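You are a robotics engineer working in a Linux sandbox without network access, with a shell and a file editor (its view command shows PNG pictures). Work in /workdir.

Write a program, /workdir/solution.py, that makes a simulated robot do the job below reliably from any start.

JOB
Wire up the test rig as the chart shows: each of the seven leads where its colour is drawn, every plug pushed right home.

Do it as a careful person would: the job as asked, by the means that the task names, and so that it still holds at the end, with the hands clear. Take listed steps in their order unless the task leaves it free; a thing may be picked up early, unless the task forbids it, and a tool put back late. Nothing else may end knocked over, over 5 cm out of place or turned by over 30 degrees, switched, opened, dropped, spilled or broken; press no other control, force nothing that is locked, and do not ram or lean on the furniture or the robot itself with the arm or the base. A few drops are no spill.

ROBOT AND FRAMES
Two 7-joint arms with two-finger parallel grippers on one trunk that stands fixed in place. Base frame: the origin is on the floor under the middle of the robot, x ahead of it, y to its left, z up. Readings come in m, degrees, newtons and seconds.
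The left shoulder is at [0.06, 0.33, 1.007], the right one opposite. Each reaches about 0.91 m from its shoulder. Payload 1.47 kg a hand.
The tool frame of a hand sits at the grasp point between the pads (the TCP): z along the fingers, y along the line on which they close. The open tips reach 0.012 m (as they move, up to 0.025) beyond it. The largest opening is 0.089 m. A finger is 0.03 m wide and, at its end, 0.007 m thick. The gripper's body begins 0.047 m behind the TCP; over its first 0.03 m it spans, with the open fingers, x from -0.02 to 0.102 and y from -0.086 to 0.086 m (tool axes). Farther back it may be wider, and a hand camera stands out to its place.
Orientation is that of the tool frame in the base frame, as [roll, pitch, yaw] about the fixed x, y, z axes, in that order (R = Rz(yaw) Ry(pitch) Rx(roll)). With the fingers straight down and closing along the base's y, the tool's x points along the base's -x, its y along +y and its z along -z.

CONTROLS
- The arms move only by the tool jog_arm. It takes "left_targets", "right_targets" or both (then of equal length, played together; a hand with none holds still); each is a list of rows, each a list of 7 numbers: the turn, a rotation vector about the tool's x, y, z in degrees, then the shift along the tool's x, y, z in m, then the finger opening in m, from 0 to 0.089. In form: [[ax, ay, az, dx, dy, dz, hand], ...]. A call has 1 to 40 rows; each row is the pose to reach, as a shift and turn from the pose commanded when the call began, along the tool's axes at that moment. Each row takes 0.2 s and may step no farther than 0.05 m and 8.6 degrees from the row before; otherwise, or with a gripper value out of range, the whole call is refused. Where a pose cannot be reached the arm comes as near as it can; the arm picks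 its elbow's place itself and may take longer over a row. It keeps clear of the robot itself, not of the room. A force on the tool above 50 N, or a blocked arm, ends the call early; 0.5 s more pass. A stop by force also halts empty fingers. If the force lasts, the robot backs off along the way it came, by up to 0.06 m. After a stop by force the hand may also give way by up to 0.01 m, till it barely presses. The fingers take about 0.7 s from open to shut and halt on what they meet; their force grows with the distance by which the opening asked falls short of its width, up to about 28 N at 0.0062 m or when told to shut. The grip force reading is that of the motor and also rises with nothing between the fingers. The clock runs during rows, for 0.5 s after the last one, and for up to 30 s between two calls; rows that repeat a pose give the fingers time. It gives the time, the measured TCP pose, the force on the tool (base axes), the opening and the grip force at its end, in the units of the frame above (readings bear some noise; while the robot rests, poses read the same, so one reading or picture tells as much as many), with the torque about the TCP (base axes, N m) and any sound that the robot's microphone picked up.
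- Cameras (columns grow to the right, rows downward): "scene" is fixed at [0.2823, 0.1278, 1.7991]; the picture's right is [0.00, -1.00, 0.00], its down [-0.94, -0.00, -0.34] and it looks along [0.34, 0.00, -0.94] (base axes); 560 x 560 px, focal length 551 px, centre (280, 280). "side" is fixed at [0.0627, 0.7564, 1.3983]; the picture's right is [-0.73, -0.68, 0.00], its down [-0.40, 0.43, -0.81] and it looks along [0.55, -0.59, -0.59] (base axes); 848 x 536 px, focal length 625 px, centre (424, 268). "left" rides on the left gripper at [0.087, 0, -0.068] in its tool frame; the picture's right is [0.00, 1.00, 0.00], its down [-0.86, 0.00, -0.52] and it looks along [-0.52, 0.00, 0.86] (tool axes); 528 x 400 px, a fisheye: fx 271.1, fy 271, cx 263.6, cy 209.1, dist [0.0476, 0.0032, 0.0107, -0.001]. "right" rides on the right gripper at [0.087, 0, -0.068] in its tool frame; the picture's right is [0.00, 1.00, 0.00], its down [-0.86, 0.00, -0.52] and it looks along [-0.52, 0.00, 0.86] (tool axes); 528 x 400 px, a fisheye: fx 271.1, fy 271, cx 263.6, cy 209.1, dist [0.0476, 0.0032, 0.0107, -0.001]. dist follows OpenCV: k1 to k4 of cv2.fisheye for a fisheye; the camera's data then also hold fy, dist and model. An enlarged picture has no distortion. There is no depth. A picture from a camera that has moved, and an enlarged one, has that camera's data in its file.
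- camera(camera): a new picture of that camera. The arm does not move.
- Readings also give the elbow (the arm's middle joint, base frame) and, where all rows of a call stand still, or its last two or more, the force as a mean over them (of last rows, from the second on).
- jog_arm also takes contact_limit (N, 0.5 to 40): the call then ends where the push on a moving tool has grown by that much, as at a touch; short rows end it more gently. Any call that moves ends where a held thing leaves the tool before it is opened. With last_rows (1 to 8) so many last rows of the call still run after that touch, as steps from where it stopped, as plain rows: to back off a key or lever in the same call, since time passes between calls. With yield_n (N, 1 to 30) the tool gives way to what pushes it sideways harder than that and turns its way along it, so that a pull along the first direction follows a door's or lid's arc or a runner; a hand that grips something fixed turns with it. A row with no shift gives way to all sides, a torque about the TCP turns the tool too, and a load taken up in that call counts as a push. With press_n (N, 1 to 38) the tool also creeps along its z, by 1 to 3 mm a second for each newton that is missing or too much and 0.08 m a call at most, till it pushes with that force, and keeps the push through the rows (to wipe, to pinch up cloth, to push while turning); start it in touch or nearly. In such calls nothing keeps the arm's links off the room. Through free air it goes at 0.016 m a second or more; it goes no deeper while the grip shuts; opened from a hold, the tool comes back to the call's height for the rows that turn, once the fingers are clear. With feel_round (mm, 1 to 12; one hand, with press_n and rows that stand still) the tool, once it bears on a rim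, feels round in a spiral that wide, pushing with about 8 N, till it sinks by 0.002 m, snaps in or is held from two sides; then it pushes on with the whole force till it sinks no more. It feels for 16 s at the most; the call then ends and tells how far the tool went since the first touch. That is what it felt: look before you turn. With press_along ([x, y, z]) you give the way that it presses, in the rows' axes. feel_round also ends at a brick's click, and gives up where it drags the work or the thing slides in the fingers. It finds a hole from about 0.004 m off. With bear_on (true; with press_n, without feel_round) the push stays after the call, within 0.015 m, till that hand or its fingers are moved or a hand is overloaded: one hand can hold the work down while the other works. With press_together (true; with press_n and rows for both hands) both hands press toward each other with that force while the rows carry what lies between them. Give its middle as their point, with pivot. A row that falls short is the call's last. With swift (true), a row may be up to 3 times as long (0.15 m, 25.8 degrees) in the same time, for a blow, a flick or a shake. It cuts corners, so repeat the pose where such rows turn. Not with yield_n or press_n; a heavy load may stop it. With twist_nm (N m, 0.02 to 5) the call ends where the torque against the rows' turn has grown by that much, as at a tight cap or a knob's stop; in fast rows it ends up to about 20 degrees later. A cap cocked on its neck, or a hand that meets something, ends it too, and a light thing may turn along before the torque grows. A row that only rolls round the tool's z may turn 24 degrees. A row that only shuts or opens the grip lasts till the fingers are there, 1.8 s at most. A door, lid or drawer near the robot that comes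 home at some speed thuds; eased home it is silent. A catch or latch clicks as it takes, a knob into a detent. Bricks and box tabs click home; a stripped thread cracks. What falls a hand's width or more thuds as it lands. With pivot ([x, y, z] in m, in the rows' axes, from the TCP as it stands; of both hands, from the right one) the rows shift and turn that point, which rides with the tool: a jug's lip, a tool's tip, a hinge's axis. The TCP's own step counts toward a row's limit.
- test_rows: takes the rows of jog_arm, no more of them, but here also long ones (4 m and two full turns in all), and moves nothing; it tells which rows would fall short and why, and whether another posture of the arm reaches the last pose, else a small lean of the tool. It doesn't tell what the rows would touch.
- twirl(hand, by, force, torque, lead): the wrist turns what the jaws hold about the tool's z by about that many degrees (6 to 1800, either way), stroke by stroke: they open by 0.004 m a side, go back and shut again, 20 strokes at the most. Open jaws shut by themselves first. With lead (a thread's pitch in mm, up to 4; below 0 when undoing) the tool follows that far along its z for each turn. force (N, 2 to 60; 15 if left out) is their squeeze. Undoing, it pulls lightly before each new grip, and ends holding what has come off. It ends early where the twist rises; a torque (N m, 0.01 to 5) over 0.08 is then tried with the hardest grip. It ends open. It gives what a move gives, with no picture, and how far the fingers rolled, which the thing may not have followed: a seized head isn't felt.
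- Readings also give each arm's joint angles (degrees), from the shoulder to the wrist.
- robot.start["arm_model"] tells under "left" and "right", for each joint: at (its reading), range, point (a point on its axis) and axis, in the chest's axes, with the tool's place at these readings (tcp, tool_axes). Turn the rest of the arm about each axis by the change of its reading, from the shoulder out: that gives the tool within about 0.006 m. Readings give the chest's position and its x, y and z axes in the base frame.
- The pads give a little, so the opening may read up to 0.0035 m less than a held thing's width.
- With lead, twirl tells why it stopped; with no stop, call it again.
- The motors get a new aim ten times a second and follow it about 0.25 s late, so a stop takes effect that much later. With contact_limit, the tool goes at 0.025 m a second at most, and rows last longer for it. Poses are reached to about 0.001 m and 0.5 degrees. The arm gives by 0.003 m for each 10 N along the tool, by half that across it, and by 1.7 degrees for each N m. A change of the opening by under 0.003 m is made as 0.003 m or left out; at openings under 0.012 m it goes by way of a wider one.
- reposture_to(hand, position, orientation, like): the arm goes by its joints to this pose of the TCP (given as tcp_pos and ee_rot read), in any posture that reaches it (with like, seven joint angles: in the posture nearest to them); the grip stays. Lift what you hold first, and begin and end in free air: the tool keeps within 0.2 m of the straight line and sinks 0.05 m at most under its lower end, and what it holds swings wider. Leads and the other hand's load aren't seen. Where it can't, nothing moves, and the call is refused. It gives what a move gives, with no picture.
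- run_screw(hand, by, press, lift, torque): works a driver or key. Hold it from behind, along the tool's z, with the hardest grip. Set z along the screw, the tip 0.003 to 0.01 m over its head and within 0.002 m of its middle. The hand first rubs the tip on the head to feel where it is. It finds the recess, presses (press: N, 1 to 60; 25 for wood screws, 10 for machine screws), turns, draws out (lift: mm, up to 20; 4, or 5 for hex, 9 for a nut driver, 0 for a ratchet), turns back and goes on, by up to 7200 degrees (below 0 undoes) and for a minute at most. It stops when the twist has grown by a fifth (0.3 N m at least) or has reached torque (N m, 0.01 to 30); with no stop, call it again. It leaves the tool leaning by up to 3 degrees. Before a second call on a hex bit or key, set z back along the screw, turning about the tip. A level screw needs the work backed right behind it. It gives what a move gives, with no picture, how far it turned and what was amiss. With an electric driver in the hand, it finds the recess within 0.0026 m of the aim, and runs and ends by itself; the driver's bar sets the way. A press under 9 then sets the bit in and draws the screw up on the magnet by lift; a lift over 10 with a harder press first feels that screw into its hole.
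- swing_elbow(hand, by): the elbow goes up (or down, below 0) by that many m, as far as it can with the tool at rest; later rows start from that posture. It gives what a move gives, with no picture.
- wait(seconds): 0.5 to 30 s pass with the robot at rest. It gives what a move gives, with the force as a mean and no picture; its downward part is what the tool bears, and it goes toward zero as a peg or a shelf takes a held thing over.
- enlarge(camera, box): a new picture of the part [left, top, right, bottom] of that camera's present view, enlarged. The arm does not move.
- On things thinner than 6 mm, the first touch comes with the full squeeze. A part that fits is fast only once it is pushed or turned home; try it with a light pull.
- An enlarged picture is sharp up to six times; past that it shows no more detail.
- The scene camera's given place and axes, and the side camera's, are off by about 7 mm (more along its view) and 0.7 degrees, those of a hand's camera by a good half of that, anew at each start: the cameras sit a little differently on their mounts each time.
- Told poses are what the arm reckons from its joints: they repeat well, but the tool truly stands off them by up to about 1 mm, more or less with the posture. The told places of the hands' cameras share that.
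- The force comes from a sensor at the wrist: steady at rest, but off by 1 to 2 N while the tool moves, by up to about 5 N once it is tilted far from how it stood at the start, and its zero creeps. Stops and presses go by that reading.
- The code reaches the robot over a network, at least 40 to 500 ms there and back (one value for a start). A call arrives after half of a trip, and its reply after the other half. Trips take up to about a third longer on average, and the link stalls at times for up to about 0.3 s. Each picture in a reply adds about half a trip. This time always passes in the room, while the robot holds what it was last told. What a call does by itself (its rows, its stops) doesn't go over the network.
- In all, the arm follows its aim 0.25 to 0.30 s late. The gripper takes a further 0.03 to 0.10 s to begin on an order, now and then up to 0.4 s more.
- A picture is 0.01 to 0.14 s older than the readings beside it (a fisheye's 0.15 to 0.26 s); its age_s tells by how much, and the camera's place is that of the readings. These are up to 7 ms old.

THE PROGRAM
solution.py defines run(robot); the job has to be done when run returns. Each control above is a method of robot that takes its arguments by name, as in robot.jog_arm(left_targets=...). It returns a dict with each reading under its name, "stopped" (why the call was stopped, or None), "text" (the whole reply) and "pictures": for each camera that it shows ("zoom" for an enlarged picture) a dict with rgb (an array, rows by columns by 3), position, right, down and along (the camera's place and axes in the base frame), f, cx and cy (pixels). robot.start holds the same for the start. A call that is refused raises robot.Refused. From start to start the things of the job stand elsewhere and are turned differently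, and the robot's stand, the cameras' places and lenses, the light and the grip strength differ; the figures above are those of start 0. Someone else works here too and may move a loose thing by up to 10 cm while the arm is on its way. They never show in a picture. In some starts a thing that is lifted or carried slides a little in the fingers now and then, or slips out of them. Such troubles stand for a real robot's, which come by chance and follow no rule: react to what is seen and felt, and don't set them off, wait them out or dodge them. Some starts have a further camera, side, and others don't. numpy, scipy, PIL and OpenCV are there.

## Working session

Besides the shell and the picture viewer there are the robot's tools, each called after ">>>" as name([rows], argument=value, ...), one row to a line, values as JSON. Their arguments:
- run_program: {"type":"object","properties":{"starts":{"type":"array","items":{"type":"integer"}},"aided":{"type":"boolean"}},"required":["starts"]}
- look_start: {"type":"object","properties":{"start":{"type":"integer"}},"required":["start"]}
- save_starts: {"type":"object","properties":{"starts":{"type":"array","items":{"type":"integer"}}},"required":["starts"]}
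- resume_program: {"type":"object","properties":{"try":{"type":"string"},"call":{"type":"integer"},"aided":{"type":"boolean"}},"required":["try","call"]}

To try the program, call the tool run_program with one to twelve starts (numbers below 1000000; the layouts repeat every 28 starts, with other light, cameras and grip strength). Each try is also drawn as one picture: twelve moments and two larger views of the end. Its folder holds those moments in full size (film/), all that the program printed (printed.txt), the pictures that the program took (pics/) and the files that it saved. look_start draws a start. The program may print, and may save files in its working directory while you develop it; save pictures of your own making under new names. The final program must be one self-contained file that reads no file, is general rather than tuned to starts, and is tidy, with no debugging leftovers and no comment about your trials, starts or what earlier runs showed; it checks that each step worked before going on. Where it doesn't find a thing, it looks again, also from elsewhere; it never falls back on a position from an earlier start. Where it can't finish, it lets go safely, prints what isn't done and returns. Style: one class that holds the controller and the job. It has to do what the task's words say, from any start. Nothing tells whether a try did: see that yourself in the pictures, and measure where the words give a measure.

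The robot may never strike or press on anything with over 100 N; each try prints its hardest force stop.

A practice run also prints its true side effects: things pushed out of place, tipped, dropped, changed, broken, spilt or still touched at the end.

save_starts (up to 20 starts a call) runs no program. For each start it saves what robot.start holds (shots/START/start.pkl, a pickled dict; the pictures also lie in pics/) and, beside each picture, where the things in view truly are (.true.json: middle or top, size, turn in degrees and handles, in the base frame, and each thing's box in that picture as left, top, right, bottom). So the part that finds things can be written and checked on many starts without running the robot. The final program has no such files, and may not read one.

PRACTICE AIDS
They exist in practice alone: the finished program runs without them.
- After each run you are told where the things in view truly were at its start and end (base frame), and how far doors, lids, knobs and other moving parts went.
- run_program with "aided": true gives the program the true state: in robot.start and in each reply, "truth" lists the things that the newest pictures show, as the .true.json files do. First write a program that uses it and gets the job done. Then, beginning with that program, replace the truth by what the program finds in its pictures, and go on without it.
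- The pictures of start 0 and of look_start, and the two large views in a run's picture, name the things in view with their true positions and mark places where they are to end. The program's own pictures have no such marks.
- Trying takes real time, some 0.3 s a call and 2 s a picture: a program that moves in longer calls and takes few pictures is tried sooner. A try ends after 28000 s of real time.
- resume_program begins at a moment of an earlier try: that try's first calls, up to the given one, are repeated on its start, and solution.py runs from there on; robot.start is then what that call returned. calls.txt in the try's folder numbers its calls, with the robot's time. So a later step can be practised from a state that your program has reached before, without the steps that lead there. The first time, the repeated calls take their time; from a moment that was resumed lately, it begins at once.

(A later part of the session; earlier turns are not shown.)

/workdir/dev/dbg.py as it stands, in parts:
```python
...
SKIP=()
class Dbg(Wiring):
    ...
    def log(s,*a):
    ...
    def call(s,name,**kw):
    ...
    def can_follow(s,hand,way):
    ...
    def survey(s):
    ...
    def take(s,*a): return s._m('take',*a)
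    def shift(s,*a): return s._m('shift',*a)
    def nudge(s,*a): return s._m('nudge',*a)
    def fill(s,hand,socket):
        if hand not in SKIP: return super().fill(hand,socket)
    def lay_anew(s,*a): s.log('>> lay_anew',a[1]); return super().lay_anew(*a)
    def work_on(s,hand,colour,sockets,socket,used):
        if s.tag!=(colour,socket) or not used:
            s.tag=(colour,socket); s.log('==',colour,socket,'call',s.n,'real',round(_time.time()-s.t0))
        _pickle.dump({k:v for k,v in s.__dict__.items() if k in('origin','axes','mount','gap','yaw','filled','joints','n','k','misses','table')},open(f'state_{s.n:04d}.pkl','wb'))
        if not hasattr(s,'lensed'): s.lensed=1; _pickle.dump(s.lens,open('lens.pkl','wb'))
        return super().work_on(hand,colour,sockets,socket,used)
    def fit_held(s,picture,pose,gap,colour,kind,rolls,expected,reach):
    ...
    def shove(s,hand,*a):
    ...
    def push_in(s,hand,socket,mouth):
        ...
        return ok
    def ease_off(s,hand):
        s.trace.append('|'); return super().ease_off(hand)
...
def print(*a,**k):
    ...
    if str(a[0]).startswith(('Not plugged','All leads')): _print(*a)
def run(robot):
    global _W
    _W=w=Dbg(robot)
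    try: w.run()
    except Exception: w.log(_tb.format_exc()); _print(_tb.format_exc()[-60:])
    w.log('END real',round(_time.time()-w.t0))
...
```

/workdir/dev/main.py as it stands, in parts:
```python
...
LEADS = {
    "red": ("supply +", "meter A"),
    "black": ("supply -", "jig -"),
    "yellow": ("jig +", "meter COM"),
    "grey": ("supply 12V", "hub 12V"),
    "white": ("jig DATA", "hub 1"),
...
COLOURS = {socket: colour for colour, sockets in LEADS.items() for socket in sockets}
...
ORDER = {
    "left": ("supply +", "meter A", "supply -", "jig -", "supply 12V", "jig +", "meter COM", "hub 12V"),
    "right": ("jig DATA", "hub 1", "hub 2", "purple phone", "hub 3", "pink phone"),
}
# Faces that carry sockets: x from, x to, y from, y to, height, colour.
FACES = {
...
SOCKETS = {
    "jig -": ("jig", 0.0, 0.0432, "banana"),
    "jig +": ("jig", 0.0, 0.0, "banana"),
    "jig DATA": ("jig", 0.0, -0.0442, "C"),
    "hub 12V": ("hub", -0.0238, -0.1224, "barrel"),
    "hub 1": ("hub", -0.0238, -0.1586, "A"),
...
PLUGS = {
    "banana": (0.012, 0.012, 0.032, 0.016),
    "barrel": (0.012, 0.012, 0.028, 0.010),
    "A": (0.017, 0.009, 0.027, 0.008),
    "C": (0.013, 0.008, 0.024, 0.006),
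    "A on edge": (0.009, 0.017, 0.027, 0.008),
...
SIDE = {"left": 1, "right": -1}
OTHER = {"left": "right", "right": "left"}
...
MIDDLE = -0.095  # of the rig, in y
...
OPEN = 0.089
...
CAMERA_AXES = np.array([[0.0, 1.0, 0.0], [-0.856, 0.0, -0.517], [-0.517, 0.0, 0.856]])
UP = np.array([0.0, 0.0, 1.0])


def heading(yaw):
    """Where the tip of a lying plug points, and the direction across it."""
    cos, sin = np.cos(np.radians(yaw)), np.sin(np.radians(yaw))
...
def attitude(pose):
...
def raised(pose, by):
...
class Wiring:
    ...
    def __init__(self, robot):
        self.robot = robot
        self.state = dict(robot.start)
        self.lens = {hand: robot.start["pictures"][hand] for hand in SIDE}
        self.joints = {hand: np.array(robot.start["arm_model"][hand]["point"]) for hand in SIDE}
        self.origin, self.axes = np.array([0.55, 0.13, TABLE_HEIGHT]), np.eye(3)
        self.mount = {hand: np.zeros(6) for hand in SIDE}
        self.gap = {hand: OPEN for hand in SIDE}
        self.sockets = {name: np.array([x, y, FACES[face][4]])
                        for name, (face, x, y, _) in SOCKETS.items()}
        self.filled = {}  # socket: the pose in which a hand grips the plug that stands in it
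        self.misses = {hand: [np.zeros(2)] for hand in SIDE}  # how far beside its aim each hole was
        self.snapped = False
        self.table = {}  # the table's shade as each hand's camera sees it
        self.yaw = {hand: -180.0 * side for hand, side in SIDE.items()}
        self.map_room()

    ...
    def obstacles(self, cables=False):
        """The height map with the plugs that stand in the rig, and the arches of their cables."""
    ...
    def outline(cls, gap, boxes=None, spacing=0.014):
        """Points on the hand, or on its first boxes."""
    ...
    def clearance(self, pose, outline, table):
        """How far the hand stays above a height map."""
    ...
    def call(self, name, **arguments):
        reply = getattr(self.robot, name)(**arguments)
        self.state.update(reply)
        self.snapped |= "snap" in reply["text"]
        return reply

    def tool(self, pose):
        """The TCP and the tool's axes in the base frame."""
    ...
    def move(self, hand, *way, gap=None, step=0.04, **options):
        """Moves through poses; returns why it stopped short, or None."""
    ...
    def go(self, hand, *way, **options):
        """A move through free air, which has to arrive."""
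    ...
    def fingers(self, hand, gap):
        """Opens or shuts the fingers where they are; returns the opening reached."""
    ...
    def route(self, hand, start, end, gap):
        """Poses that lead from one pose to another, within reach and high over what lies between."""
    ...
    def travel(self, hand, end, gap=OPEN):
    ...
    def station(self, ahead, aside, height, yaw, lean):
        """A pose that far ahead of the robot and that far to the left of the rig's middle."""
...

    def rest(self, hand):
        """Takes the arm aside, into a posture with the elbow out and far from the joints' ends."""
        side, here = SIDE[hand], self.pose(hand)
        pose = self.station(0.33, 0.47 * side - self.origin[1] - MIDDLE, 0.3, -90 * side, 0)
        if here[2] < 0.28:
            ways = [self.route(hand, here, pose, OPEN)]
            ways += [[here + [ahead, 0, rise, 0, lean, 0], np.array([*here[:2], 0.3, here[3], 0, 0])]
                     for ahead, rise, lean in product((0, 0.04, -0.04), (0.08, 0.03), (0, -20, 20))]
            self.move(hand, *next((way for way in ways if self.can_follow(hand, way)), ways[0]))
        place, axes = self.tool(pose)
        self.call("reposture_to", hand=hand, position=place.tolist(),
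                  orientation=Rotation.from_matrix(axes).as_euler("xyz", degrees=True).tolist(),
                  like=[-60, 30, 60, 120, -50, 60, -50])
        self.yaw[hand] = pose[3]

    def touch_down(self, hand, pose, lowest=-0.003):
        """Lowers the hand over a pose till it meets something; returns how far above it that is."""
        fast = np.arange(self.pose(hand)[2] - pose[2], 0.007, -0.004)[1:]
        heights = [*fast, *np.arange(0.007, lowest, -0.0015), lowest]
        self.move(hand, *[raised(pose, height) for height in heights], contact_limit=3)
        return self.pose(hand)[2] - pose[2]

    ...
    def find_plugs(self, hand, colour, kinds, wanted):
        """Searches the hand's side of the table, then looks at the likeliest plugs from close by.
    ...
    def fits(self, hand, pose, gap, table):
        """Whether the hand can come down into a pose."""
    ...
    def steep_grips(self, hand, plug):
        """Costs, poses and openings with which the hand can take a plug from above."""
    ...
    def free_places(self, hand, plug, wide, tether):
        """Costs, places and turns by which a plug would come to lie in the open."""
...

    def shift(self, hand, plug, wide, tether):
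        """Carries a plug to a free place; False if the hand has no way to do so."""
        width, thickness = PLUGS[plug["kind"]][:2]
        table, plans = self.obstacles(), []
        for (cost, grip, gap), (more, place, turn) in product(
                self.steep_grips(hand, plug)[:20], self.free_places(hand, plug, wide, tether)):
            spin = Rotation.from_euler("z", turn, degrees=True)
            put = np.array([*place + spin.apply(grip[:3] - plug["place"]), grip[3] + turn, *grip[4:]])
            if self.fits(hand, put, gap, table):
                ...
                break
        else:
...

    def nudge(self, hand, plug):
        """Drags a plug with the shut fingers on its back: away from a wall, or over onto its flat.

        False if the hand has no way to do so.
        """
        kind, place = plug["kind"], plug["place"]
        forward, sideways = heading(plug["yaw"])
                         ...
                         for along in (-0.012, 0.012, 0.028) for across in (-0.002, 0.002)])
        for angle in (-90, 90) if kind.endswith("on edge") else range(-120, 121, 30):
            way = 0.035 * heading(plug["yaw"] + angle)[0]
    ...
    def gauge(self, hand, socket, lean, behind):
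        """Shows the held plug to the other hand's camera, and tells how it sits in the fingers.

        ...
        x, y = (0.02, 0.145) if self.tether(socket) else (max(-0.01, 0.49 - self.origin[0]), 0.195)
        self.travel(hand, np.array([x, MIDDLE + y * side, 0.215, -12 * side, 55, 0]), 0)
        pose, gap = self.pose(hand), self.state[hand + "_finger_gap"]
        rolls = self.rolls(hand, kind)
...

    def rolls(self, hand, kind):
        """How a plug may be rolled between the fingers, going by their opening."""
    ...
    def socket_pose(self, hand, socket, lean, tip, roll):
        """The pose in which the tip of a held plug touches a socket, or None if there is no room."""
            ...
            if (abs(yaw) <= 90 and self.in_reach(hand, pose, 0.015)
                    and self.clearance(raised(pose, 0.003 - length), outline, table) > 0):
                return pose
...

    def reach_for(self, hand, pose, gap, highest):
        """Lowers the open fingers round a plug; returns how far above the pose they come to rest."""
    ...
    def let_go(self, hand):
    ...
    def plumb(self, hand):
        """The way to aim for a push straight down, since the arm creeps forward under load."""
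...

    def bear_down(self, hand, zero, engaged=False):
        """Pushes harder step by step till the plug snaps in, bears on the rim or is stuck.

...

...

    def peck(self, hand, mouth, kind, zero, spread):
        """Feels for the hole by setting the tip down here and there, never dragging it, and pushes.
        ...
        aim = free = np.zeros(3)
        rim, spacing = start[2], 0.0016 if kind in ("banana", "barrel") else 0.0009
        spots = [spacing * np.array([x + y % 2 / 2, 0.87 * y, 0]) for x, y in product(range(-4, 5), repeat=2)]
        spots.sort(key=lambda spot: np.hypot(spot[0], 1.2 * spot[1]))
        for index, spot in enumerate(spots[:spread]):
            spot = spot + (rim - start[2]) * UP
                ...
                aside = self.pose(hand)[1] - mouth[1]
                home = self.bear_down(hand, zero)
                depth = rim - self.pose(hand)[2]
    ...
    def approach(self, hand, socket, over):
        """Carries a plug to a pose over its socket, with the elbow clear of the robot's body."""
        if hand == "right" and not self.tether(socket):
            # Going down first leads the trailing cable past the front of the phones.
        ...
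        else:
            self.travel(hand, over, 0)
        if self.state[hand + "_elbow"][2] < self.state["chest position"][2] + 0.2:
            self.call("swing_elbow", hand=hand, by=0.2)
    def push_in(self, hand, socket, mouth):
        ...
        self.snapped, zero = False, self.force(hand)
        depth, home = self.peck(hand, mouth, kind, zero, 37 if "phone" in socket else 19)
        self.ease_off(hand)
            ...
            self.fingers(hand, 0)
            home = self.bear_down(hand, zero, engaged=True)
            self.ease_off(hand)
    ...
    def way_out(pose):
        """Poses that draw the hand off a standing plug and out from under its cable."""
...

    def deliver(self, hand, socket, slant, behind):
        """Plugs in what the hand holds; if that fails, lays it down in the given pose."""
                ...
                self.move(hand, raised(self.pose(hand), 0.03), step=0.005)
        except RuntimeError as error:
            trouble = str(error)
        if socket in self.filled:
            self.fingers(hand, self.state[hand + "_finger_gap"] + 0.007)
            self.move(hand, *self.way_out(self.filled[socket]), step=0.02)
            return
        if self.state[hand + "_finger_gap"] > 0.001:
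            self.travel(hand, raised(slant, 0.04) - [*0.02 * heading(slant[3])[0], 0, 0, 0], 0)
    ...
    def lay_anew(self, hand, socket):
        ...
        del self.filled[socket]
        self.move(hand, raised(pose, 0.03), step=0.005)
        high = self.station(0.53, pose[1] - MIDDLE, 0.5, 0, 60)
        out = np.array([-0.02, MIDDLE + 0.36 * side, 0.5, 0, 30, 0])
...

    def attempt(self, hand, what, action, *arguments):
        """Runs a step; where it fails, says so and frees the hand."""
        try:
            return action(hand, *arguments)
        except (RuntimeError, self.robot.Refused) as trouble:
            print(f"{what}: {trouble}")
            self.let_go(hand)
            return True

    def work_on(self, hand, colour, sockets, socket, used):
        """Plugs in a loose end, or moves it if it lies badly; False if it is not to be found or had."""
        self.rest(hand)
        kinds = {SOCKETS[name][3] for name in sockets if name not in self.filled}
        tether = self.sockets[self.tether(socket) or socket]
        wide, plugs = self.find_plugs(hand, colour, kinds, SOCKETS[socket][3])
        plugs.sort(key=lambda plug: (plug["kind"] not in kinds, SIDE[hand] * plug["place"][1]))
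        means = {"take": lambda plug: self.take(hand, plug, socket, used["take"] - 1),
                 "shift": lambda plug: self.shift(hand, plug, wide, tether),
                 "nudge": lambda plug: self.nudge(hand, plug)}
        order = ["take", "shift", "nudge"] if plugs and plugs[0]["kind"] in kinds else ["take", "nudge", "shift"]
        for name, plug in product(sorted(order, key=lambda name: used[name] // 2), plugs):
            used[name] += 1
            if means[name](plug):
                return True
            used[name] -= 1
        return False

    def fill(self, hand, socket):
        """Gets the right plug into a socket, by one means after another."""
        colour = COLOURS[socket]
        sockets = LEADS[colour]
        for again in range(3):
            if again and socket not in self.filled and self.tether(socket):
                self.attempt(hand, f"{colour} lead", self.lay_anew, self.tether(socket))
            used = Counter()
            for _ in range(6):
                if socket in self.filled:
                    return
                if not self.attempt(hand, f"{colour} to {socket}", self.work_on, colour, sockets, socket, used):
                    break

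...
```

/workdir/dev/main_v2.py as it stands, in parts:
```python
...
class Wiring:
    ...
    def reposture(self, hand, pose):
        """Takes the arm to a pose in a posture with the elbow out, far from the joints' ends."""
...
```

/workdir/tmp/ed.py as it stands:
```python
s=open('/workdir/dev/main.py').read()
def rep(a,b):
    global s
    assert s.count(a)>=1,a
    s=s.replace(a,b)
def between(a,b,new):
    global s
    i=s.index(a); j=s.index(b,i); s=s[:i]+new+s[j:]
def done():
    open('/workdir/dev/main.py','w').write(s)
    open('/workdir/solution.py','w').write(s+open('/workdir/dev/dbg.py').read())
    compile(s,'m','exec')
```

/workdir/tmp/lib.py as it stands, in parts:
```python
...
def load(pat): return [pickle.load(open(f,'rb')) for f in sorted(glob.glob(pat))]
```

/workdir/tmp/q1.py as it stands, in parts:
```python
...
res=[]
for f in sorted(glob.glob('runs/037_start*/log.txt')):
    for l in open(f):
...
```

```bash
cd /workdir && grep -H -i "pop" runs/03[0-9]_start*/log.txt | sed 's/ q=\[[^]]*\]//; s/runs\///; s/\/log.txt//' | cut -c1-190 | tail -32; grep -h -o "heard.*" runs/03[0-9]_start*/log.txt | cut -c1-60 | sort | uniq -c
```

```text
030_start5:out [1.5 0.4 6. ] [0.9 1.2 1.9] pop
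035_start11:  653 t=1057 lay_anew<lay_anew r [11.1 -43.9 98.7 | -0 59.9 0] F=[0.1, 1.7, 0.2] gap=13.3 heard: pop
035_start12:  539 t=778 lay_anew<lay_anew l [113.1 -23.4 130.9 | 0 60.0 0] F=[-1.5, -1.6, -1.8] gap=12.7 heard: pop
035_start3:  550 t=874 lay_anew<lay_anew l [110.6 -23.7 132.8 | 0 60.3 0] F=[1.6, 0.0, -1.1] gap=12.4 heard: pop
036_start13:  207 t=312 lay_anew<lay_anew r [10.1 -44.9 99.3 | -0 60.3 0] F=[-0.5, -1.3, 2.9] gap=13.6 heard: pop
036_start13:  225 t=370 deliver<lay_anew r [2.5 -45.2 105.1 | -0 83.5 1] F=[-0.8, -1.8, 3.7] gap=12.8 heard: pop
036_start13:  339 t=561 lay_anew<lay_anew r [11.7 -46.5 98.6 | -0 60.0 -0] F=[-0.5, -0.9, 2.5] gap=0.0 heard: pop stopped in row 7 (right hand): the held thing left the tool; the commanded p
036_start15:  167 t=245 shift<_m r [-5.6 -321.1 11.9 | 40 7.3 0] F=[0.4, 0.2, 0.5] gap=16.8 heard: pop
036_start16:  137 t=231 touch_down<shift r [-12.8 -293.0 12.2 | 24 8.2 10] F=[0.2, 0.1, 0.1] gap=17.9 heard: pop stopped in row 7 (right hand): the force on the tool changed by as much as wa
036_start16:  462 t=866 push_in<push_in r [196.8 -207.9 216.9 | 0 58.2 -0] F=[1.2, 0.1, 0.2] gap=13.1 heard: pop
036_start21:  180 t=292 lay_anew<lay_anew r [11.4 -45.6 99.4 | -0 60.0 -0] F=[-1.5, -3.0, 0.8] gap=13.3 heard: pop
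036_start21:  428 t=789 push_in<push_in r [189.4 -209.1 220.3 | -0 78.0 -0] F=[-2.1, -4.3, 0.9] gap=12.8 heard: pop
036_start22:  262 t=429 lay_anew<lay_anew r [195.9 -208.6 212.1 | -0 60.0 -0] F=[0.3, 0.0, -0.8] gap=13.2 heard: pop
037_start16:  487 t=775 lay_anew<lay_anew l [112.2 -21.2 133.4 | 0 60.2 0] F=[0.0, 0.2, 1.3] gap=12.2 heard: pop
037_start19:  513 t=790 lay_anew<lay_anew r [10.9 -43.9 98.6 | 0 60.0 0] F=[0.4, -0.3, -0.6] gap=13.3 heard: pop
037_start20:  71 t=113 deliver<take l [107.0 47.8 134.5 | 0 61.8 -0] F=[1.0, -0.4, -0.9] gap=12.1 heard: pop
037_start20:  173 t=284 deliver<take l [111.8 12.3 131.8 | 0 59.9 -0] F=[1.2, -0.1, -1.0] gap=12.1 heard: pop
037_start20:  189 t=309 deliver<take l [111.7 12.6 130.2 | 1 60.0 -1] F=[1.5, -0.7, -1.0] gap=12.1 heard: pop
037_start20:  330 t=560 deliver<take l [105.1 12.4 131.0 | 0 62.1 -1] F=[1.3, -0.3, -0.7] gap=12.1 heard: pop
037_start20:  568 t=988 lay_anew<lay_anew l [111.6 -23.1 131.4 | 0 59.8 -0] F=[1.5, -0.8, -1.2] gap=12.1 heard: pop
037_start21:  172 t=227 lay_anew<lay_anew l [111.6 46.9 133.3 | 0 60.0 -0] F=[0.6, 2.1, -0.1] gap=12.1 heard: pop
037_start21:  568 t=796 shift<_m r [2.8 -339.3 19.9 | 24 8.3 10] F=[0.3, -0.9, 0.8] gap=18.0 heard: pop
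037_start22:  529 t=834 lay_anew<lay_anew r [10.8 -45.0 98.9 | -0 60.1 0] F=[0.2, 0.0, -0.6] gap=13.2 heard: pop
037_start22:  1189 t=1726 lay_anew<lay_anew r [10.7 -45.0 98.1 | 0 59.8 -0] F=[0.6, -0.1, -0.8] gap=13.2 heard: pop
037_start25:  70 t=117 deliver<take l [107.3 44.5 133.9 | 0 62.3 -0] F=[0.9, 1.0, 0.4] gap=11.8 heard: pop
037_start25:  772 t=1418 deliver<take r [-71.0 -409.1 39.2 | 88 -22.1 -0] F=[-0.2, -0.4, -0.4] gap=12.9 heard: pop
037_start25:  842 t=1568 lay_anew<lay_anew r [-12.4 -196.4 97.3 | 0 60.0 -0] F=[0.2, -0.5, -0.8] gap=17.0 heard: pop
     24 heard: pop
      1 heard: pop stopped in row 7 (right hand): the force on the t
      1 heard: pop stopped in row 7 (right hand): the held thing lef
      1 heard: snap stopped in row 2 (left hand): the force on the t
      4 heard: snap stopped in row 3 (left hand): the force on the t
      1 heard: snap stopped in row 3 (right hand): the force on the 
      1 heard: thud
      1 heard: thud stopped in row 10 (left hand): the held thing le
      1 heard: thud stopped in row 6 (right hand): the held thing le
      1 heard: thud stopped in row 7 (right hand): the held thing le
      1 heard: thud stopped in row 8 (left hand): the held thing lef
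      1 heard: thud stopped in row 9 (left hand): the held thing lef
      1 heard: thud, thud
```

```bash
cd /workdir && grep -h "PUSH" runs/037_start*/log.txt | grep -o "PUSH [a-zA-Z]* [^ ]*\|[^ ]* [^ ]* [^ ]*\*[^|]*" | paste -sd' ' | sed 's/PUSH/\n/g' | sed 's/([^)]*)//g' | awk '{printf "%s ;", $0} NR%3==0{print ""}' | cut -c1-200 | head -75
```

```text
 ; supply + 9.6:13 10.0:15 14.0:13*   ; meter A 9.8:12 10.0:14 14.2:12*   ;
 supply - 8.7:12 9.1:14 13.7:12*   ; jig - 9.0:12 9.7:15 13.9:13*   ; supply 12V 3.4:12 3.9:14 8.2:12*   ;
 jig + 8.3:9 9.2:12 13.6:9* 13.6:11 13.6:17   ; meter COM 9.1:13 9.5:15 13.8:11* 13.7:15   ; hub 12V 4.0:12 4.7:15 8.7:11* 8.7:15   ;
 jig DATA 1.7:11 2.5:14 5.0:14*   ; hub 1  ; hub 1 3.4:11 4.1:14 8.2:9* 8.3:15   ;
 hub 2 6.3:10 6.7:13 10.1:11* 10.1:16   ; purple phone 1.8:13 2.2:15 5.6:14*   ; hub 3 2.5:10 3.3:14 7.6:10* 7.6:13   ;
 pink phone 1.4:13 2.1:14 5.6:13*   ; supply + 9.7:11 10.2:14 14.4:11* 14.3:16   ; meter A 9.2:12 9.8:14 13.6:12*   ;
 supply - 9.0:13 9.8:16 13.5:13*   ; jig - 8.5:11 9.4:15 13.4:10* 13.4:16   ; supply 12V 2.9:11 3.3:14 7.5:10* 7.6:15   ;
 jig + 7.3:9 8.4:13 12.5:8* 12.7:12   ; meter COM 9.3:15 9.7:18 14.2:16*   ; hub 12V 3.7:12 4.1:14 8.4:11* 8.3:17   ;
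 jig DATA 0.9:12 1.4:14 4.8:12*   ; hub 1 5.6:12 6.7:15 10.0:11* 10.0:19   ; hub 2 3.3:11 3.7:14 7.9:13*   ;
 purple phone 1.9:12 2.3:14 5.9:13*   ; hub 3 3.5:12 4.0:15 8.1:12*   ; pink phone 1.4:11 2.1:13 5.9:12*   ;
 supply + 8.7:10 9.4:13 13.8:10* 13.8:14   ; meter A 9.0:12 9.4:14 14.0:11* 14.0:15   ; supply - 15.1:11 15.3:12 18.9:12*   ;
 jig - 13.4:12 14.0:14 18.1:11* 18.1:16   ; supply 12V 2.4:11 2.7:13 7.3:11* 7.3:15   ; jig + 9.9:11 10.5:14 14.9:11* 14.9:14   ;
 meter COM 8.5:12 9.2:15 13.3:11* 13.4:16   ; hub 12V 3.6:11 3.9:13 8.3:10* 8.4:15   ; hub 1  ;
 supply + 11.6:11 12.0:14 16.2:10* 16.2:14   ; meter A 12.1:11 12.8:13 17.1:10* 17.0:14   ; supply - 12.0:11 12.6:14 16.6:9* 16.6:15   ;
 jig - 11.5:10 11.8:12 16.1:8* 16.6:14   ; supply 12V 6.6:13 7.2:16 10.9:15*   ; jig + 13.2:12 13.8:16 17.7:11* 17.6:18   ;
 meter COM 12.4:13 12.7:15 16.9:12* 17.0:16   ; supply 12V 6.2:12 6.4:14 10.6:11* 10.6:16   ; hub 12V 7.0:11 7.5:14 11.6:9* 11.6:16   ;
 jig DATA -1.2:10 -0.2:13 3.1:10* 3.1:16   ; hub 1 | 1.7:8 3.2:9* 3.3:14   ; hub 2 2.7:9 3.7:13 7.4:10* 7.4:18   ;
 purple phone 0.4:13 0.8:16 2.5:17*   ; hub 3 | -0.0:6 1.7:8* 1.6:12   ; pink phone 1.5:10 2.3:13 5.6:12*   ;
 supply + 8.9:12 9.5:13 13.8:10* 13.8:16   ; meter A 9.0:11 9.5:14 13.5:10* 13.5:15   ; supply - 8.7:12 9.1:14 13.2:11* 13.2:16   ;
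 jig -  ; jig - 10.6:9 10.6:14 15.3:10* 15.2:14   ; supply 12V 2.8:13 3.6:15 7.6:13*   ;
 jig + 9.0:10 9.8:14 14.1:10* 14.1:16   ; meter COM 8.3:11 9.1:13 12.6:11* 12.5:14   ; hub 12V 2.5:10 3.1:12 7.7:10* 7.7:14   ;
 jig DATA 2.9:13 3.7:15 6.2:15*   ; hub 1 5.0:7 5.0:10 6.8:9* 6.8:14   ; hub 2 3.9:12 4.7:13 8.9:11* 8.9:16   ;
 purple phone 3.4:13 3.9:15 7.1:13*   ; hub 3  ; hub 3  ;
 hub 3  ; hub 3 5.2:13 5.4:15 9.5:12*   ; pink phone 3.0:12 3.5:14 5.7:15*   ;
 supply + 10.1:14 10.3:16 14.4:14*   ; meter A 10.1:13 10.5:16 15.2:12*   ; supply - 9.8:12 10.2:14 14.4:11* 14.4:15   ;
 jig - 10.3:13 10.6:16 14.7:13*   ; supply 12V 4.4:12 4.7:14 8.8:12* 8.9:15   ; jig + 10.1:12 10.9:15 14.9:12* 15.0:15   ;
 meter COM 10.6:15 10.7:18 14.9:14*   ; hub 12V 5.1:12 5.9:15 9.9:13*   ; jig DATA 0.7:12 1.0:14 5.3:12*   ;
 jig DATA 0.9:12 1.3:14 4.6:12*   ; hub 1 4.5:10 5.1:13 9.1:10* 9.1:15   ; hub 2 2.8:11 3.6:14 7.5:9* 7.5:15   ;
 purple phone 1.5:12 2.1:13 5.6:13*   ; hub 3 3.0:14 3.3:17 6.5:16*   ; pink phone 1.9:12 2.5:14 5.7:14*   ;
 supply +  ; supply + 9.3:10 9.8:12 14.5:8* 14.4:13   ; meter A 10.2:12 10.5:13 15.3:12*   ;
 supply -  ; supply -  ; supply - 11.7:14 12.0:17 13.2:20*   ;
 supply -  ; supply - 11.4:14 12.2:17 12.8:20*   ; supply - 9.3:15 11.0:16 12.7:18*   ;
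 jig - 9.3:10 10.4:14 14.5:11* 14.3:16   ; supply 12V 4.1:6 4.6:9 5.9:11* 6.2:15   ; jig + 10.0:12 10.8:14 14.6:11* 14.6:16   ;
 meter COM 9.1:10 9.6:14 14.1:10* 14.0:14   ; hub 12V 4.8:11 5.5:15 9.5:10* 9.5:17   ; jig DATA 1.8:12 2.5:14 5.9:13*   ;
 hub 1 3.4:12 4.1:16 7.9:13*   ; hub 2 2.5:11 3.3:15 7.4:13*   ; purple phone 1.9:13 2.6:15 6.0:14*   ;
 hub 3 1.9:9 2.7:12 7.1:9* 7.2:13   ; pink phone 1.4:11 2.1:14 6.0:12*   ; supply + 11.2:11 11.4:13 16.0:11* 16.0:14   ;
 supply + 10.1:10 10.4:12 15.2:9* 15.2:12   ; meter A 11.1:12 11.6:14 15.8:11* 15.8:15   ; supply - 11.1:12 11.8:14 16.0:12*   ;
 jig - 10.7:11 11.5:13 15.6:10* 15.6:15   ; supply 12V 5.6:12 6.0:15 10.0:12*   ; jig + 11.3:12 12.1:15 16.0:10* 16.0:15   ;
 meter COM 11.4:12 12.1:14 16.2:11* 16.1:15   ; hub 12V 5.1:10 5.8:13 10.4:9* 10.5:14   ; jig DATA 0.2:13 1.2:15 4.2:14*   ;
 hub 1 4.2:10 5.0:13 9.2:10* 9.2:14   ; hub 2 2.1:11 2.7:13 6.8:9* 6.9:16   ; purple phone 0.8:13 1.7:15 5.2:14*   ;
 hub 3 1.7:10 2.5:14 6.7:11* 6.8:15   ; pink phone 1.3:12 1.6:15 4.9:14*   ; supply + 9.3:12 10.0:15 13.8:13*   ;
 meter A 8.7:11 9.5:13 13.7:10* 13.6:15   ; supply - 8.6:10 9.2:13 13.4:11* 13.4:13   ; jig - 9.0:11 10.1:15 13.9:11* 13.9:15   ;
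 supply 12V 2.8:11 3.0:14 7.6:12*   ; jig + 8.7:9 9.2:12 13.6:8* 13.8:12   ; meter COM 8.8:13 9.2:15 13.0:11* 13.0:15   ;
 hub 12V 3.8:11 4.2:13 8.5:10* 8.5:16   ; jig DATA 2.7:11 3.6:14 5.4:15*   ; jig DATA 1.4:11 2.3:14 6.7:10* 6.6:15   ;
 hub 1  ; hub 1  ; hub 1  ;
 jig DATA 2.8:11 3.8:14 7.1:13*   ; hub 1 6.8:12 6.9:14 9.9:15*   ; supply + 9.5:12 10.4:14 14.3:10* 14.3:14   ;
 meter A 11.2:15 11.6:19 15.4:16*   ; supply - 9.9:12 10.2:15 14.4:13*   ; jig - 10.2:12 10.7:15 14.7:12*   ;
 supply 12V 4.0:14 4.4:15 8.5:14*   ; jig + 9.0:10 9.9:14 14.0:12* 14.0:16   ; meter COM 9.8:11 10.4:14 14.5:11* 14.4:14   ;
 hub 12V 4.1:10 4.8:14 9.0:10* 9.0:15   ; jig DATA 1.0:14 1.7:16 4.2:17*   ; hub 1 2.6:12 3.5:15 6.7:14*   ;
 hub 2 2.1:11 2.7:15 6.9:12*   ; purple phone 1.6:12 2.4:14 5.9:13*   ; hub 3 2.4:12 2.8:16 6.4:12*   ;
 pink phone 2.3:14 2.6:15 5.1:16*   ; supply + 10.1:8 10.9:12 15.6:8* 15.6:13   ; meter A 10.8:12 11.4:15 15.6:12*   ;
 supply - 10.3:11 11.2:15 15.2:12*   ; jig - 10.5:10 11.3:13 15.9:9* 15.9:14   ; supply 12V 4.3:11 5.2:14 9.4:9* 9.4:15   ;
 jig + 11.2:8 11.2:12 14.9:8* 15.7:12   ; meter COM 9.0:12 10.2:14 14.6:11* 14.6:14   ; hub 12V 5.5:12 6.3:15 10.3:13*   ;
 jig DATA -1.9:10 -1.0:13 2.7:12*   ; hub 1 5.3:10 6.4:14 10.3:10* 10.2:16   ; hub 2 2.4:10 3.0:14 7.7:11* 7.6:14   ;
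 purple phone 2.8:13 3.1:15 6.6:14*   ; hub 3 3.1:10 3.7:14 7.7:9* 7.7:15   ; pink phone 1.4:11 1.9:14 5.6:13*   ;
 supply +  ; supply + 10.5:12 10.8:14 15.4:10* 15.3:14   ; meter A 10.9:13 11.3:15 14.9:13*   ;
 supply - 10.3:13 10.6:15 14.7:12*   ; jig - 10.0:12 10.8:15 14.8:13*   ; supply 12V 4.5:12 5.0:15 9.1:12*   ;
 jig + 10.1:12 10.8:14 15.1:10* 15.1:14   ; meter COM 10.8:13 11.5:15 15.6:14*   ; hub 12V 4.9:11 5.8:15 9.6:12*   ;
 jig DATA  ; jig DATA  ; jig DATA 5.7:13 6.5:14 9.0:14*   ;
 hub 1 4.7:11 5.1:13 9.1:10* 9.0:14   ; hub 2 8.0:13 8.8:16 11.1:16*   ; purple phone  ;
 purple phone 4.0:17 4.0:19 6.0:20*   ; hub 2 5.5:11 6.1:15 10.1:11* 10.1:16   ; purple phone  ;
 purple phone  ; purple phone  ; purple phone ;
```

```bash
cd /workdir && python - <<'EOF'
import sys; sys.path.insert(0,'tmp')
import ed
from ed import rep,between,done
rep("""    "right": ("jig DATA", "hub 1", "hub 2", "purple phone", "hub 3", "pink phone"),
}
""","""    "right": ("hub 1", "jig DATA", "hub 2", "purple phone", "hub 3", "pink phone"),
}
# Low ways by which a lead's first end comes to its socket, so that the cable trails clear of it.
LEAD_INS = {
    "supply +": [(0.09, 0.14)],
    "supply -": [(0.09, 0.14), (0.065, 0.09), (0.065, 0.02)],
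    "hub 1": [(0.01, -0.29)],
    "hub 2": [(0.01, -0.29)],
    "hub 3": [(0.01, -0.29)],
}
""")
rep("""UP = np.array([0.0, 0.0, 1.0])
""","""UP = np.array([0.0, 0.0, 1.0])
# Joint angles far from the joints' ends: with the fingers down, and with them tipped forward.
RESTING = [-60, 30, 60, 120, -50, 60, -50]
LEANING = [25, -10, 0, 155, 30, -30, -20]
""")
rep("""        self.snapped = False
        self.table""","""        self.snapped = self.popped = False  # whether a plug was heard to go home, or to come out
        self.table""")
rep("""        self.snapped |= "snap" in reply["text"]
""","""        self.snapped |= "snap" in reply["text"]
        self.popped |= "pop" in reply["text"]
""")
between("    def rest(self, hand):","    def touch_down",'''    def reposture(self, hand, pose, like):
        """Goes to a pose by the joints, in the posture nearest to these angles; False if it cannot."""
        place, axes = self.tool(pose)
        try:
            self.call("reposture_to", hand=hand, position=place.tolist(), like=like,
                      orientation=Rotation.from_matrix(axes).as_euler("xyz", degrees=True).tolist())
        except self.robot.Refused:
            return False
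        self.yaw[hand] = pose[3]
        return True

    def rest(self, hand):
        """Takes the arm up and aside, into a posture with the elbow out."""
        side = SIDE[hand]
        pose = self.station(0.33, 0.47 * side - self.origin[1] - MIDDLE, 0.3, -90 * side, 0)
        for height in (0.29, 0.34, 0.39):
            here = self.pose(hand)
            if here[2] < height - 0.01:
                ways = [self.route(hand, here, raised(pose, height - 0.29), OPEN)]
                ways += [[here + [ahead, 0, height - here[2], 0, lean, 0]]
                         for lean, ahead in product((0, 25, -25), (0, -0.05, 0.05))]
                self.move(hand, *next((way for way in ways if self.can_follow(hand, way)), ways[0]))
            if self.reposture(hand, pose, RESTING):
                return
        raise RuntimeError(f"the {hand} arm found no way aside")

''')
between("    def shift(self, hand","    def nudge(",'''    def shift(self, hand, plug, wide, tether, tries):
        """Carries a plug to a free place and lays it flat; False if the hand has no way to do so."""
        width, thickness = PLUGS[plug["kind"]][:2]
        table, plans = self.obstacles(), []
        tilts = (40 * (-1) ** tries, -40 * (-1) ** tries) if width < thickness else (0,)
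        for (cost, grip, gap), (more, place, turn), tilt in product(
                self.steep_grips(hand, plug)[:20], self.free_places(hand, plug, wide, tether), tilts):
            spin = Rotation.from_euler("z", turn, degrees=True)
            put = grip + [0, 0, 0, turn, 0, tilt * np.cos(np.radians(grip[3] - plug["yaw"]))]
            put[:3] = place + spin.apply(grip[:3] - plug["place"])
            put[2] = -(self.outline(gap, 4) @ attitude(put)[2]).min()
            if self.fits(hand, put, gap, table):
                plans.append((cost + more + 2 * (tilt != tilts[0]), grip, gap, put, plug["yaw"] + turn))
        plans.sort(key=lambda plan: plan[0])
        for _, grip, gap, put, yaw in plans[:2] + plans[2::max(len(plans) // 8, 1)]:
            if self.can_follow(hand, [raised(grip, 0.06), grip, raised(put, 0.04), put]):
                break
        else:
            return False
        met = self.reach_for(hand, grip, gap, thickness - 0.003)
        if self.fingers(hand, 0) < 0.0025:
            raise RuntimeError("the fingers shut on nothing")
        lead_in = raised(put, 0.02 + met) - [*0.03 * heading(yaw)[0], 0, 0, 0]
        lift = max(0.025 - self.clearance(pose, self.outline(width), table) + pose[2]
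                   for pose in np.linspace(grip, lead_in, 15))
        self.go(hand, *[raised(pose, lift - pose[2]) for pose in (grip, lead_in)], lead_in,
                raised(put, 0.012 + met), step=0.03)
        self.touch_down(hand, put, -0.001)
        self.fingers(hand, width + 0.01)
        clear = self.pose(hand) - [*0.025 * attitude(put)[:, 2], 0, 0, 0]
        self.move(hand, clear, raised(clear, 0.03), step=0.015)
        return True

''')
rep('''        """Drags a plug with the shut fingers on its back: away from a wall, or over onto its flat.

        False if the hand has no way to do so.
        """
''','''        """Drags a plug into the open with the shut fingers on its back; False if there is no way to."""
''')
rep("""        for angle in (-90, 90) if kind.endswith("on edge") else range(-120, 121, 30):""","""        for angle in range(-120, 121, 30):""")
rep("""        self.travel(hand, np.array([x, MIDDLE + y * side, 0.215, -12 * side, 55, 0]), 0)
        pose, gap""","""        pose = np.array([x, MIDDLE + y * side, 0.215, -12 * side, 55, 0])
        if self.pose(hand)[4] < 0:
            # Tipping the hand over by the joints keeps the wrist from flipping as it straightens.
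            self.travel(hand, pose - [0, 0, 0, 0, 50, 0], 0)
            self.reposture(hand, pose, LEANING)
        if self.pose(hand)[4] < 50 or np.linalg.norm((self.pose(hand) - pose)[:3]) > 0.01:
            self.travel(hand, pose, 0)
        pose, gap""")
rep("""raised(pose, 0.003 - length), outline, table) > 0):""","""raised(pose, -0.4 * length), outline, table) > 0):""")
between("    def bear_down(","    def ease_off",'''    def bear_down(self, hand, socket, zero, engaged=False):
        """Pushes harder step by step till the plug snaps in, bears on the rim or is stuck.

        Tells whether it snapped in and gave way as it did; it does not if a cable lies under it.
        """
        start, home = self.pose(hand)[:3], self.snapped
        leap = 0.0013 if SOCKETS[socket][3] in ("A", "C") else 0.0025
        for _ in range(16):
            force, moved = self.force(hand) - zero, self.pose(hand)[:3] - start
            if force[2] > (19 if (engaged or moved[2] < -0.0007) and not self.snapped else 11.5):
                break
            snapped = self.snapped
            step = 0.0025 * (self.plumb(hand) if force[2] > 1.5 else -UP)
            drift = moved - np.clip(moved, -0.001, 0.001)
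            force = self.shove(hand, step + (0.0003 * force - drift) * (1 - UP)) - zero
            if self.snapped and not snapped:
                sunk = moved[2] + start[2] - self.pose(hand)[2]
                home = force[2] < 14.5 or sunk > leap or "phone" in socket
            if moved[2] < -0.022:
                break
        return home

''')
rep("""    def peck(self, hand, mouth, kind, zero, spread):""","""    def peck(self, hand, socket, mouth, zero):""")
rep("""        rim, spacing = start[2], 0.0016 if kind in ("banana", "barrel") else 0.0009""","""        rim, spacing = start[2], 0.0009 if SOCKETS[socket][3] in ("A", "C") else 0.0016""")
rep("""enumerate(spots[:spread]):""","""enumerate(spots[:37 if "phone" in socket else 19]):""")
rep("""home = self.bear_down(hand, zero)""","""home = self.bear_down(hand, socket, zero)""")
rep("""self.peck(hand, mouth, kind, zero, 37 if "phone" in socket else 19)""","""self.peck(hand, socket, mouth, zero)""")
rep("""home = self.bear_down(hand, zero, engaged=True)""","""home = self.bear_down(hand, socket, zero, engaged=True)""")
between("""        if hand == "right" and not self.tether(socket):""","""        else:
            self.travel(hand, over, 0)""","""        if socket in LEAD_INS and not self.tether(socket):
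            way = [np.array([*place, over[2] + 0.012, 0, 48, 0]) for place in LEAD_INS[socket]]
            self.go(hand, *way, over, step=0.03)
""")
between("    def deliver(","        except RuntimeError as error:",'''    def release(self, hand, pose):
        self.fingers(hand, max(self.state[hand + "_finger_gap"], 0.008) + 0.007)
        self.move(hand, *self.way_out(pose), step=0.02)

    def deliver(self, hand, socket, slant, behind):
        """Plugs in what the hand holds; if that fails, lays it down in the given pose."""
        trouble = "the plug did not go in"
        try:
            for _ in range(3):
                mouth = self.socket_pose(hand, socket, *self.gauge(hand, socket, 90 + slant[4], behind))
                if mouth is None:
                    raise RuntimeError("the plug sits badly in the fingers")
                if self.push_in(hand, socket, mouth):
                    break
                popped = self.popped
                self.move(hand, raised(self.pose(hand), 0.03), step=0.005)
                self.popped = popped
''')
rep("""            self.fingers(hand, self.state[hand + "_finger_gap"] + 0.007)
            self.move(hand, *self.way_out(self.filled[socket]), step=0.02)
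            return
""","""            self.release(hand, self.filled[socket])
            return
""")
between("    def lay_anew(","        self.move(hand, raised(pose, 0.03), step=0.005)\n        high",'''    def regrip(self, hand, socket):
        """Grips the plug that stands in a socket, or finds that it has gone."""
        pose, kind = self.filled[socket], SOCKETS[socket][3]
        near, far = self.way_out(pose)
        self.rest(hand)
        self.travel(hand, far, PLUGS[kind][0] + 0.01)
        self.go(hand, near, pose, step=0.02)
        if self.fingers(hand, 0) < 0.005:
            del self.filled[socket]
        if not self.rolls(hand, kind):
            self.release(hand, pose)
            raise RuntimeError("no plug was to be gripped in the socket")

    def press_again(self, hand, socket):
        """Makes sure that a plug which may have been pulled loose is home."""
        self.regrip(hand, socket)
        self.snapped = False
        self.bear_down(hand, socket, self.force(hand), engaged=True)
        self.ease_off(hand)
        self.release(hand, self.filled[socket])

    def lay_anew(self, hand, socket):
        """Pulls a plug, hoists its lead, lays the far end out on the table and plugs it in again."""
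        self.regrip(hand, socket)
        side, pose = SIDE[hand], self.filled.pop(socket)
''')
between("    def attempt(","def run(robot)",'''    def attempt(self, hand, what, action, *arguments):
        """Runs a step; where it fails, says so and frees the hand."""
        try:
            return action(hand, *arguments)
        except (RuntimeError, self.robot.Refused) as trouble:
            print(f"{what}: {trouble}")
            self.let_go(hand)
            return True

    def work_on(self, hand, socket, used):
        """Plugs in a loose end, or moves it if it lies badly; False if it is not to be found or had."""
        self.rest(hand)
        colour, tether = COLOURS[socket], self.sockets[self.tether(socket) or socket]
        kinds = {SOCKETS[name][3] for name in LEADS[colour] if name not in self.filled}
        wide, plugs = self.find_plugs(hand, colour, kinds, SOCKETS[socket][3])
        plugs.sort(key=lambda plug: (plug["kind"] not in kinds, SIDE[hand] * plug["place"][1]))
        means = {"take": lambda plug: self.take(hand, plug, socket, used["take"] - 1),
                 "shift": lambda plug: self.shift(hand, plug, wide, tether, used["shift"]),
                 "nudge": lambda plug: self.nudge(hand, plug)}
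        flat = plugs and plugs[0]["kind"] in kinds
        order = ("take", "shift", "nudge") if flat else ("shift", "take", "nudge")
        for name, plug in product(sorted(order, key=lambda name: used[name] // 2), plugs):
            used[name] += 1
            if means[name](plug):
                return True
            used[name] -= 1
        return False

    def fill(self, hand, socket):
        """Tries one means after another to get the right plug into a socket."""
        colour, tether, used = COLOURS[socket], self.tether(socket), Counter()
        for _ in range(6):
            self.popped = False
            acted = self.attempt(hand, f"{colour} to {socket}", self.work_on, socket, used)
            for name in [name for name in LEADS[colour] if self.popped and name in self.filled]:
                self.attempt(hand, f"{colour} in {name}", self.press_again, name)
            if socket in self.filled or self.tether(socket) != tether:
                return
            if not acted:
                break
        if tether and "phone" not in tether:
            self.attempt(hand, f"{colour} lead", self.lay_anew, tether)

    def wire(self, hand):
        """Fills a hand's sockets in their order, while the other hand's camera looks on."""
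        side, rounds = SIDE[hand], Counter()
        self.travel(OTHER[hand], np.array([0, MIDDLE - 0.155 * side, 0.25, 90 * side, 65, 0]))
        while waiting := [name for name in ORDER[hand] if name not in self.filled and rounds[name] < 4]:
            rounds[waiting[0]] += 1
            self.fill(hand, waiting[0])

    def run(self):
        try:
            self.survey()
            for hand in SIDE:
                self.attempt(hand, f"{hand} side", self.wire)
                for arm in SIDE:
                    self.attempt(arm, "going aside", self.rest)
        except (RuntimeError, self.robot.Refused) as trouble:
            print(f"Stopped: {trouble}")
        missing = [name for name in SOCKETS if name not in self.filled]
        print("Not plugged in: " + ", ".join(missing) if missing else "All leads are plugged in.")


''')
d=open('dev/dbg.py').read()
d=d.replace("""    def fill(s,hand,socket):
        if hand not in SKIP: return super().fill(hand,socket)
""","""    def wire(s,hand):
        if hand not in SKIP: return super().wire(hand)
    def press_again(s,*a):
        s.log('>> press_again',a[1]); s.trace=[]; s.mouth=s.filled[a[1]]; s.zero=np.zeros(3)
        try: return super().press_again(*a)
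        finally: s.log('  AGAIN',' '.join(s.trace))
""").replace("""    def work_on(s,hand,colour,sockets,socket,used):
""","""    def work_on(s,hand,socket,used):
        colour=COLOURS[socket]
""").replace("super().work_on(hand,colour,sockets,socket,used)","super().work_on(hand,socket,used)")
open('dev/dbg.py','w').write(d)
done()
EOF
grep -rh -o -i "[a-z]*pop[a-z]*" runs/037_start13/calls.txt runs/037_start13/log.txt | sort | uniq -c; python -c "
import pickle; s=pickle.load(open('shots/0/start.pkl','rb')); print('pop' in s['text'], 'snap' in s['text'])"
```

```text
False False
```

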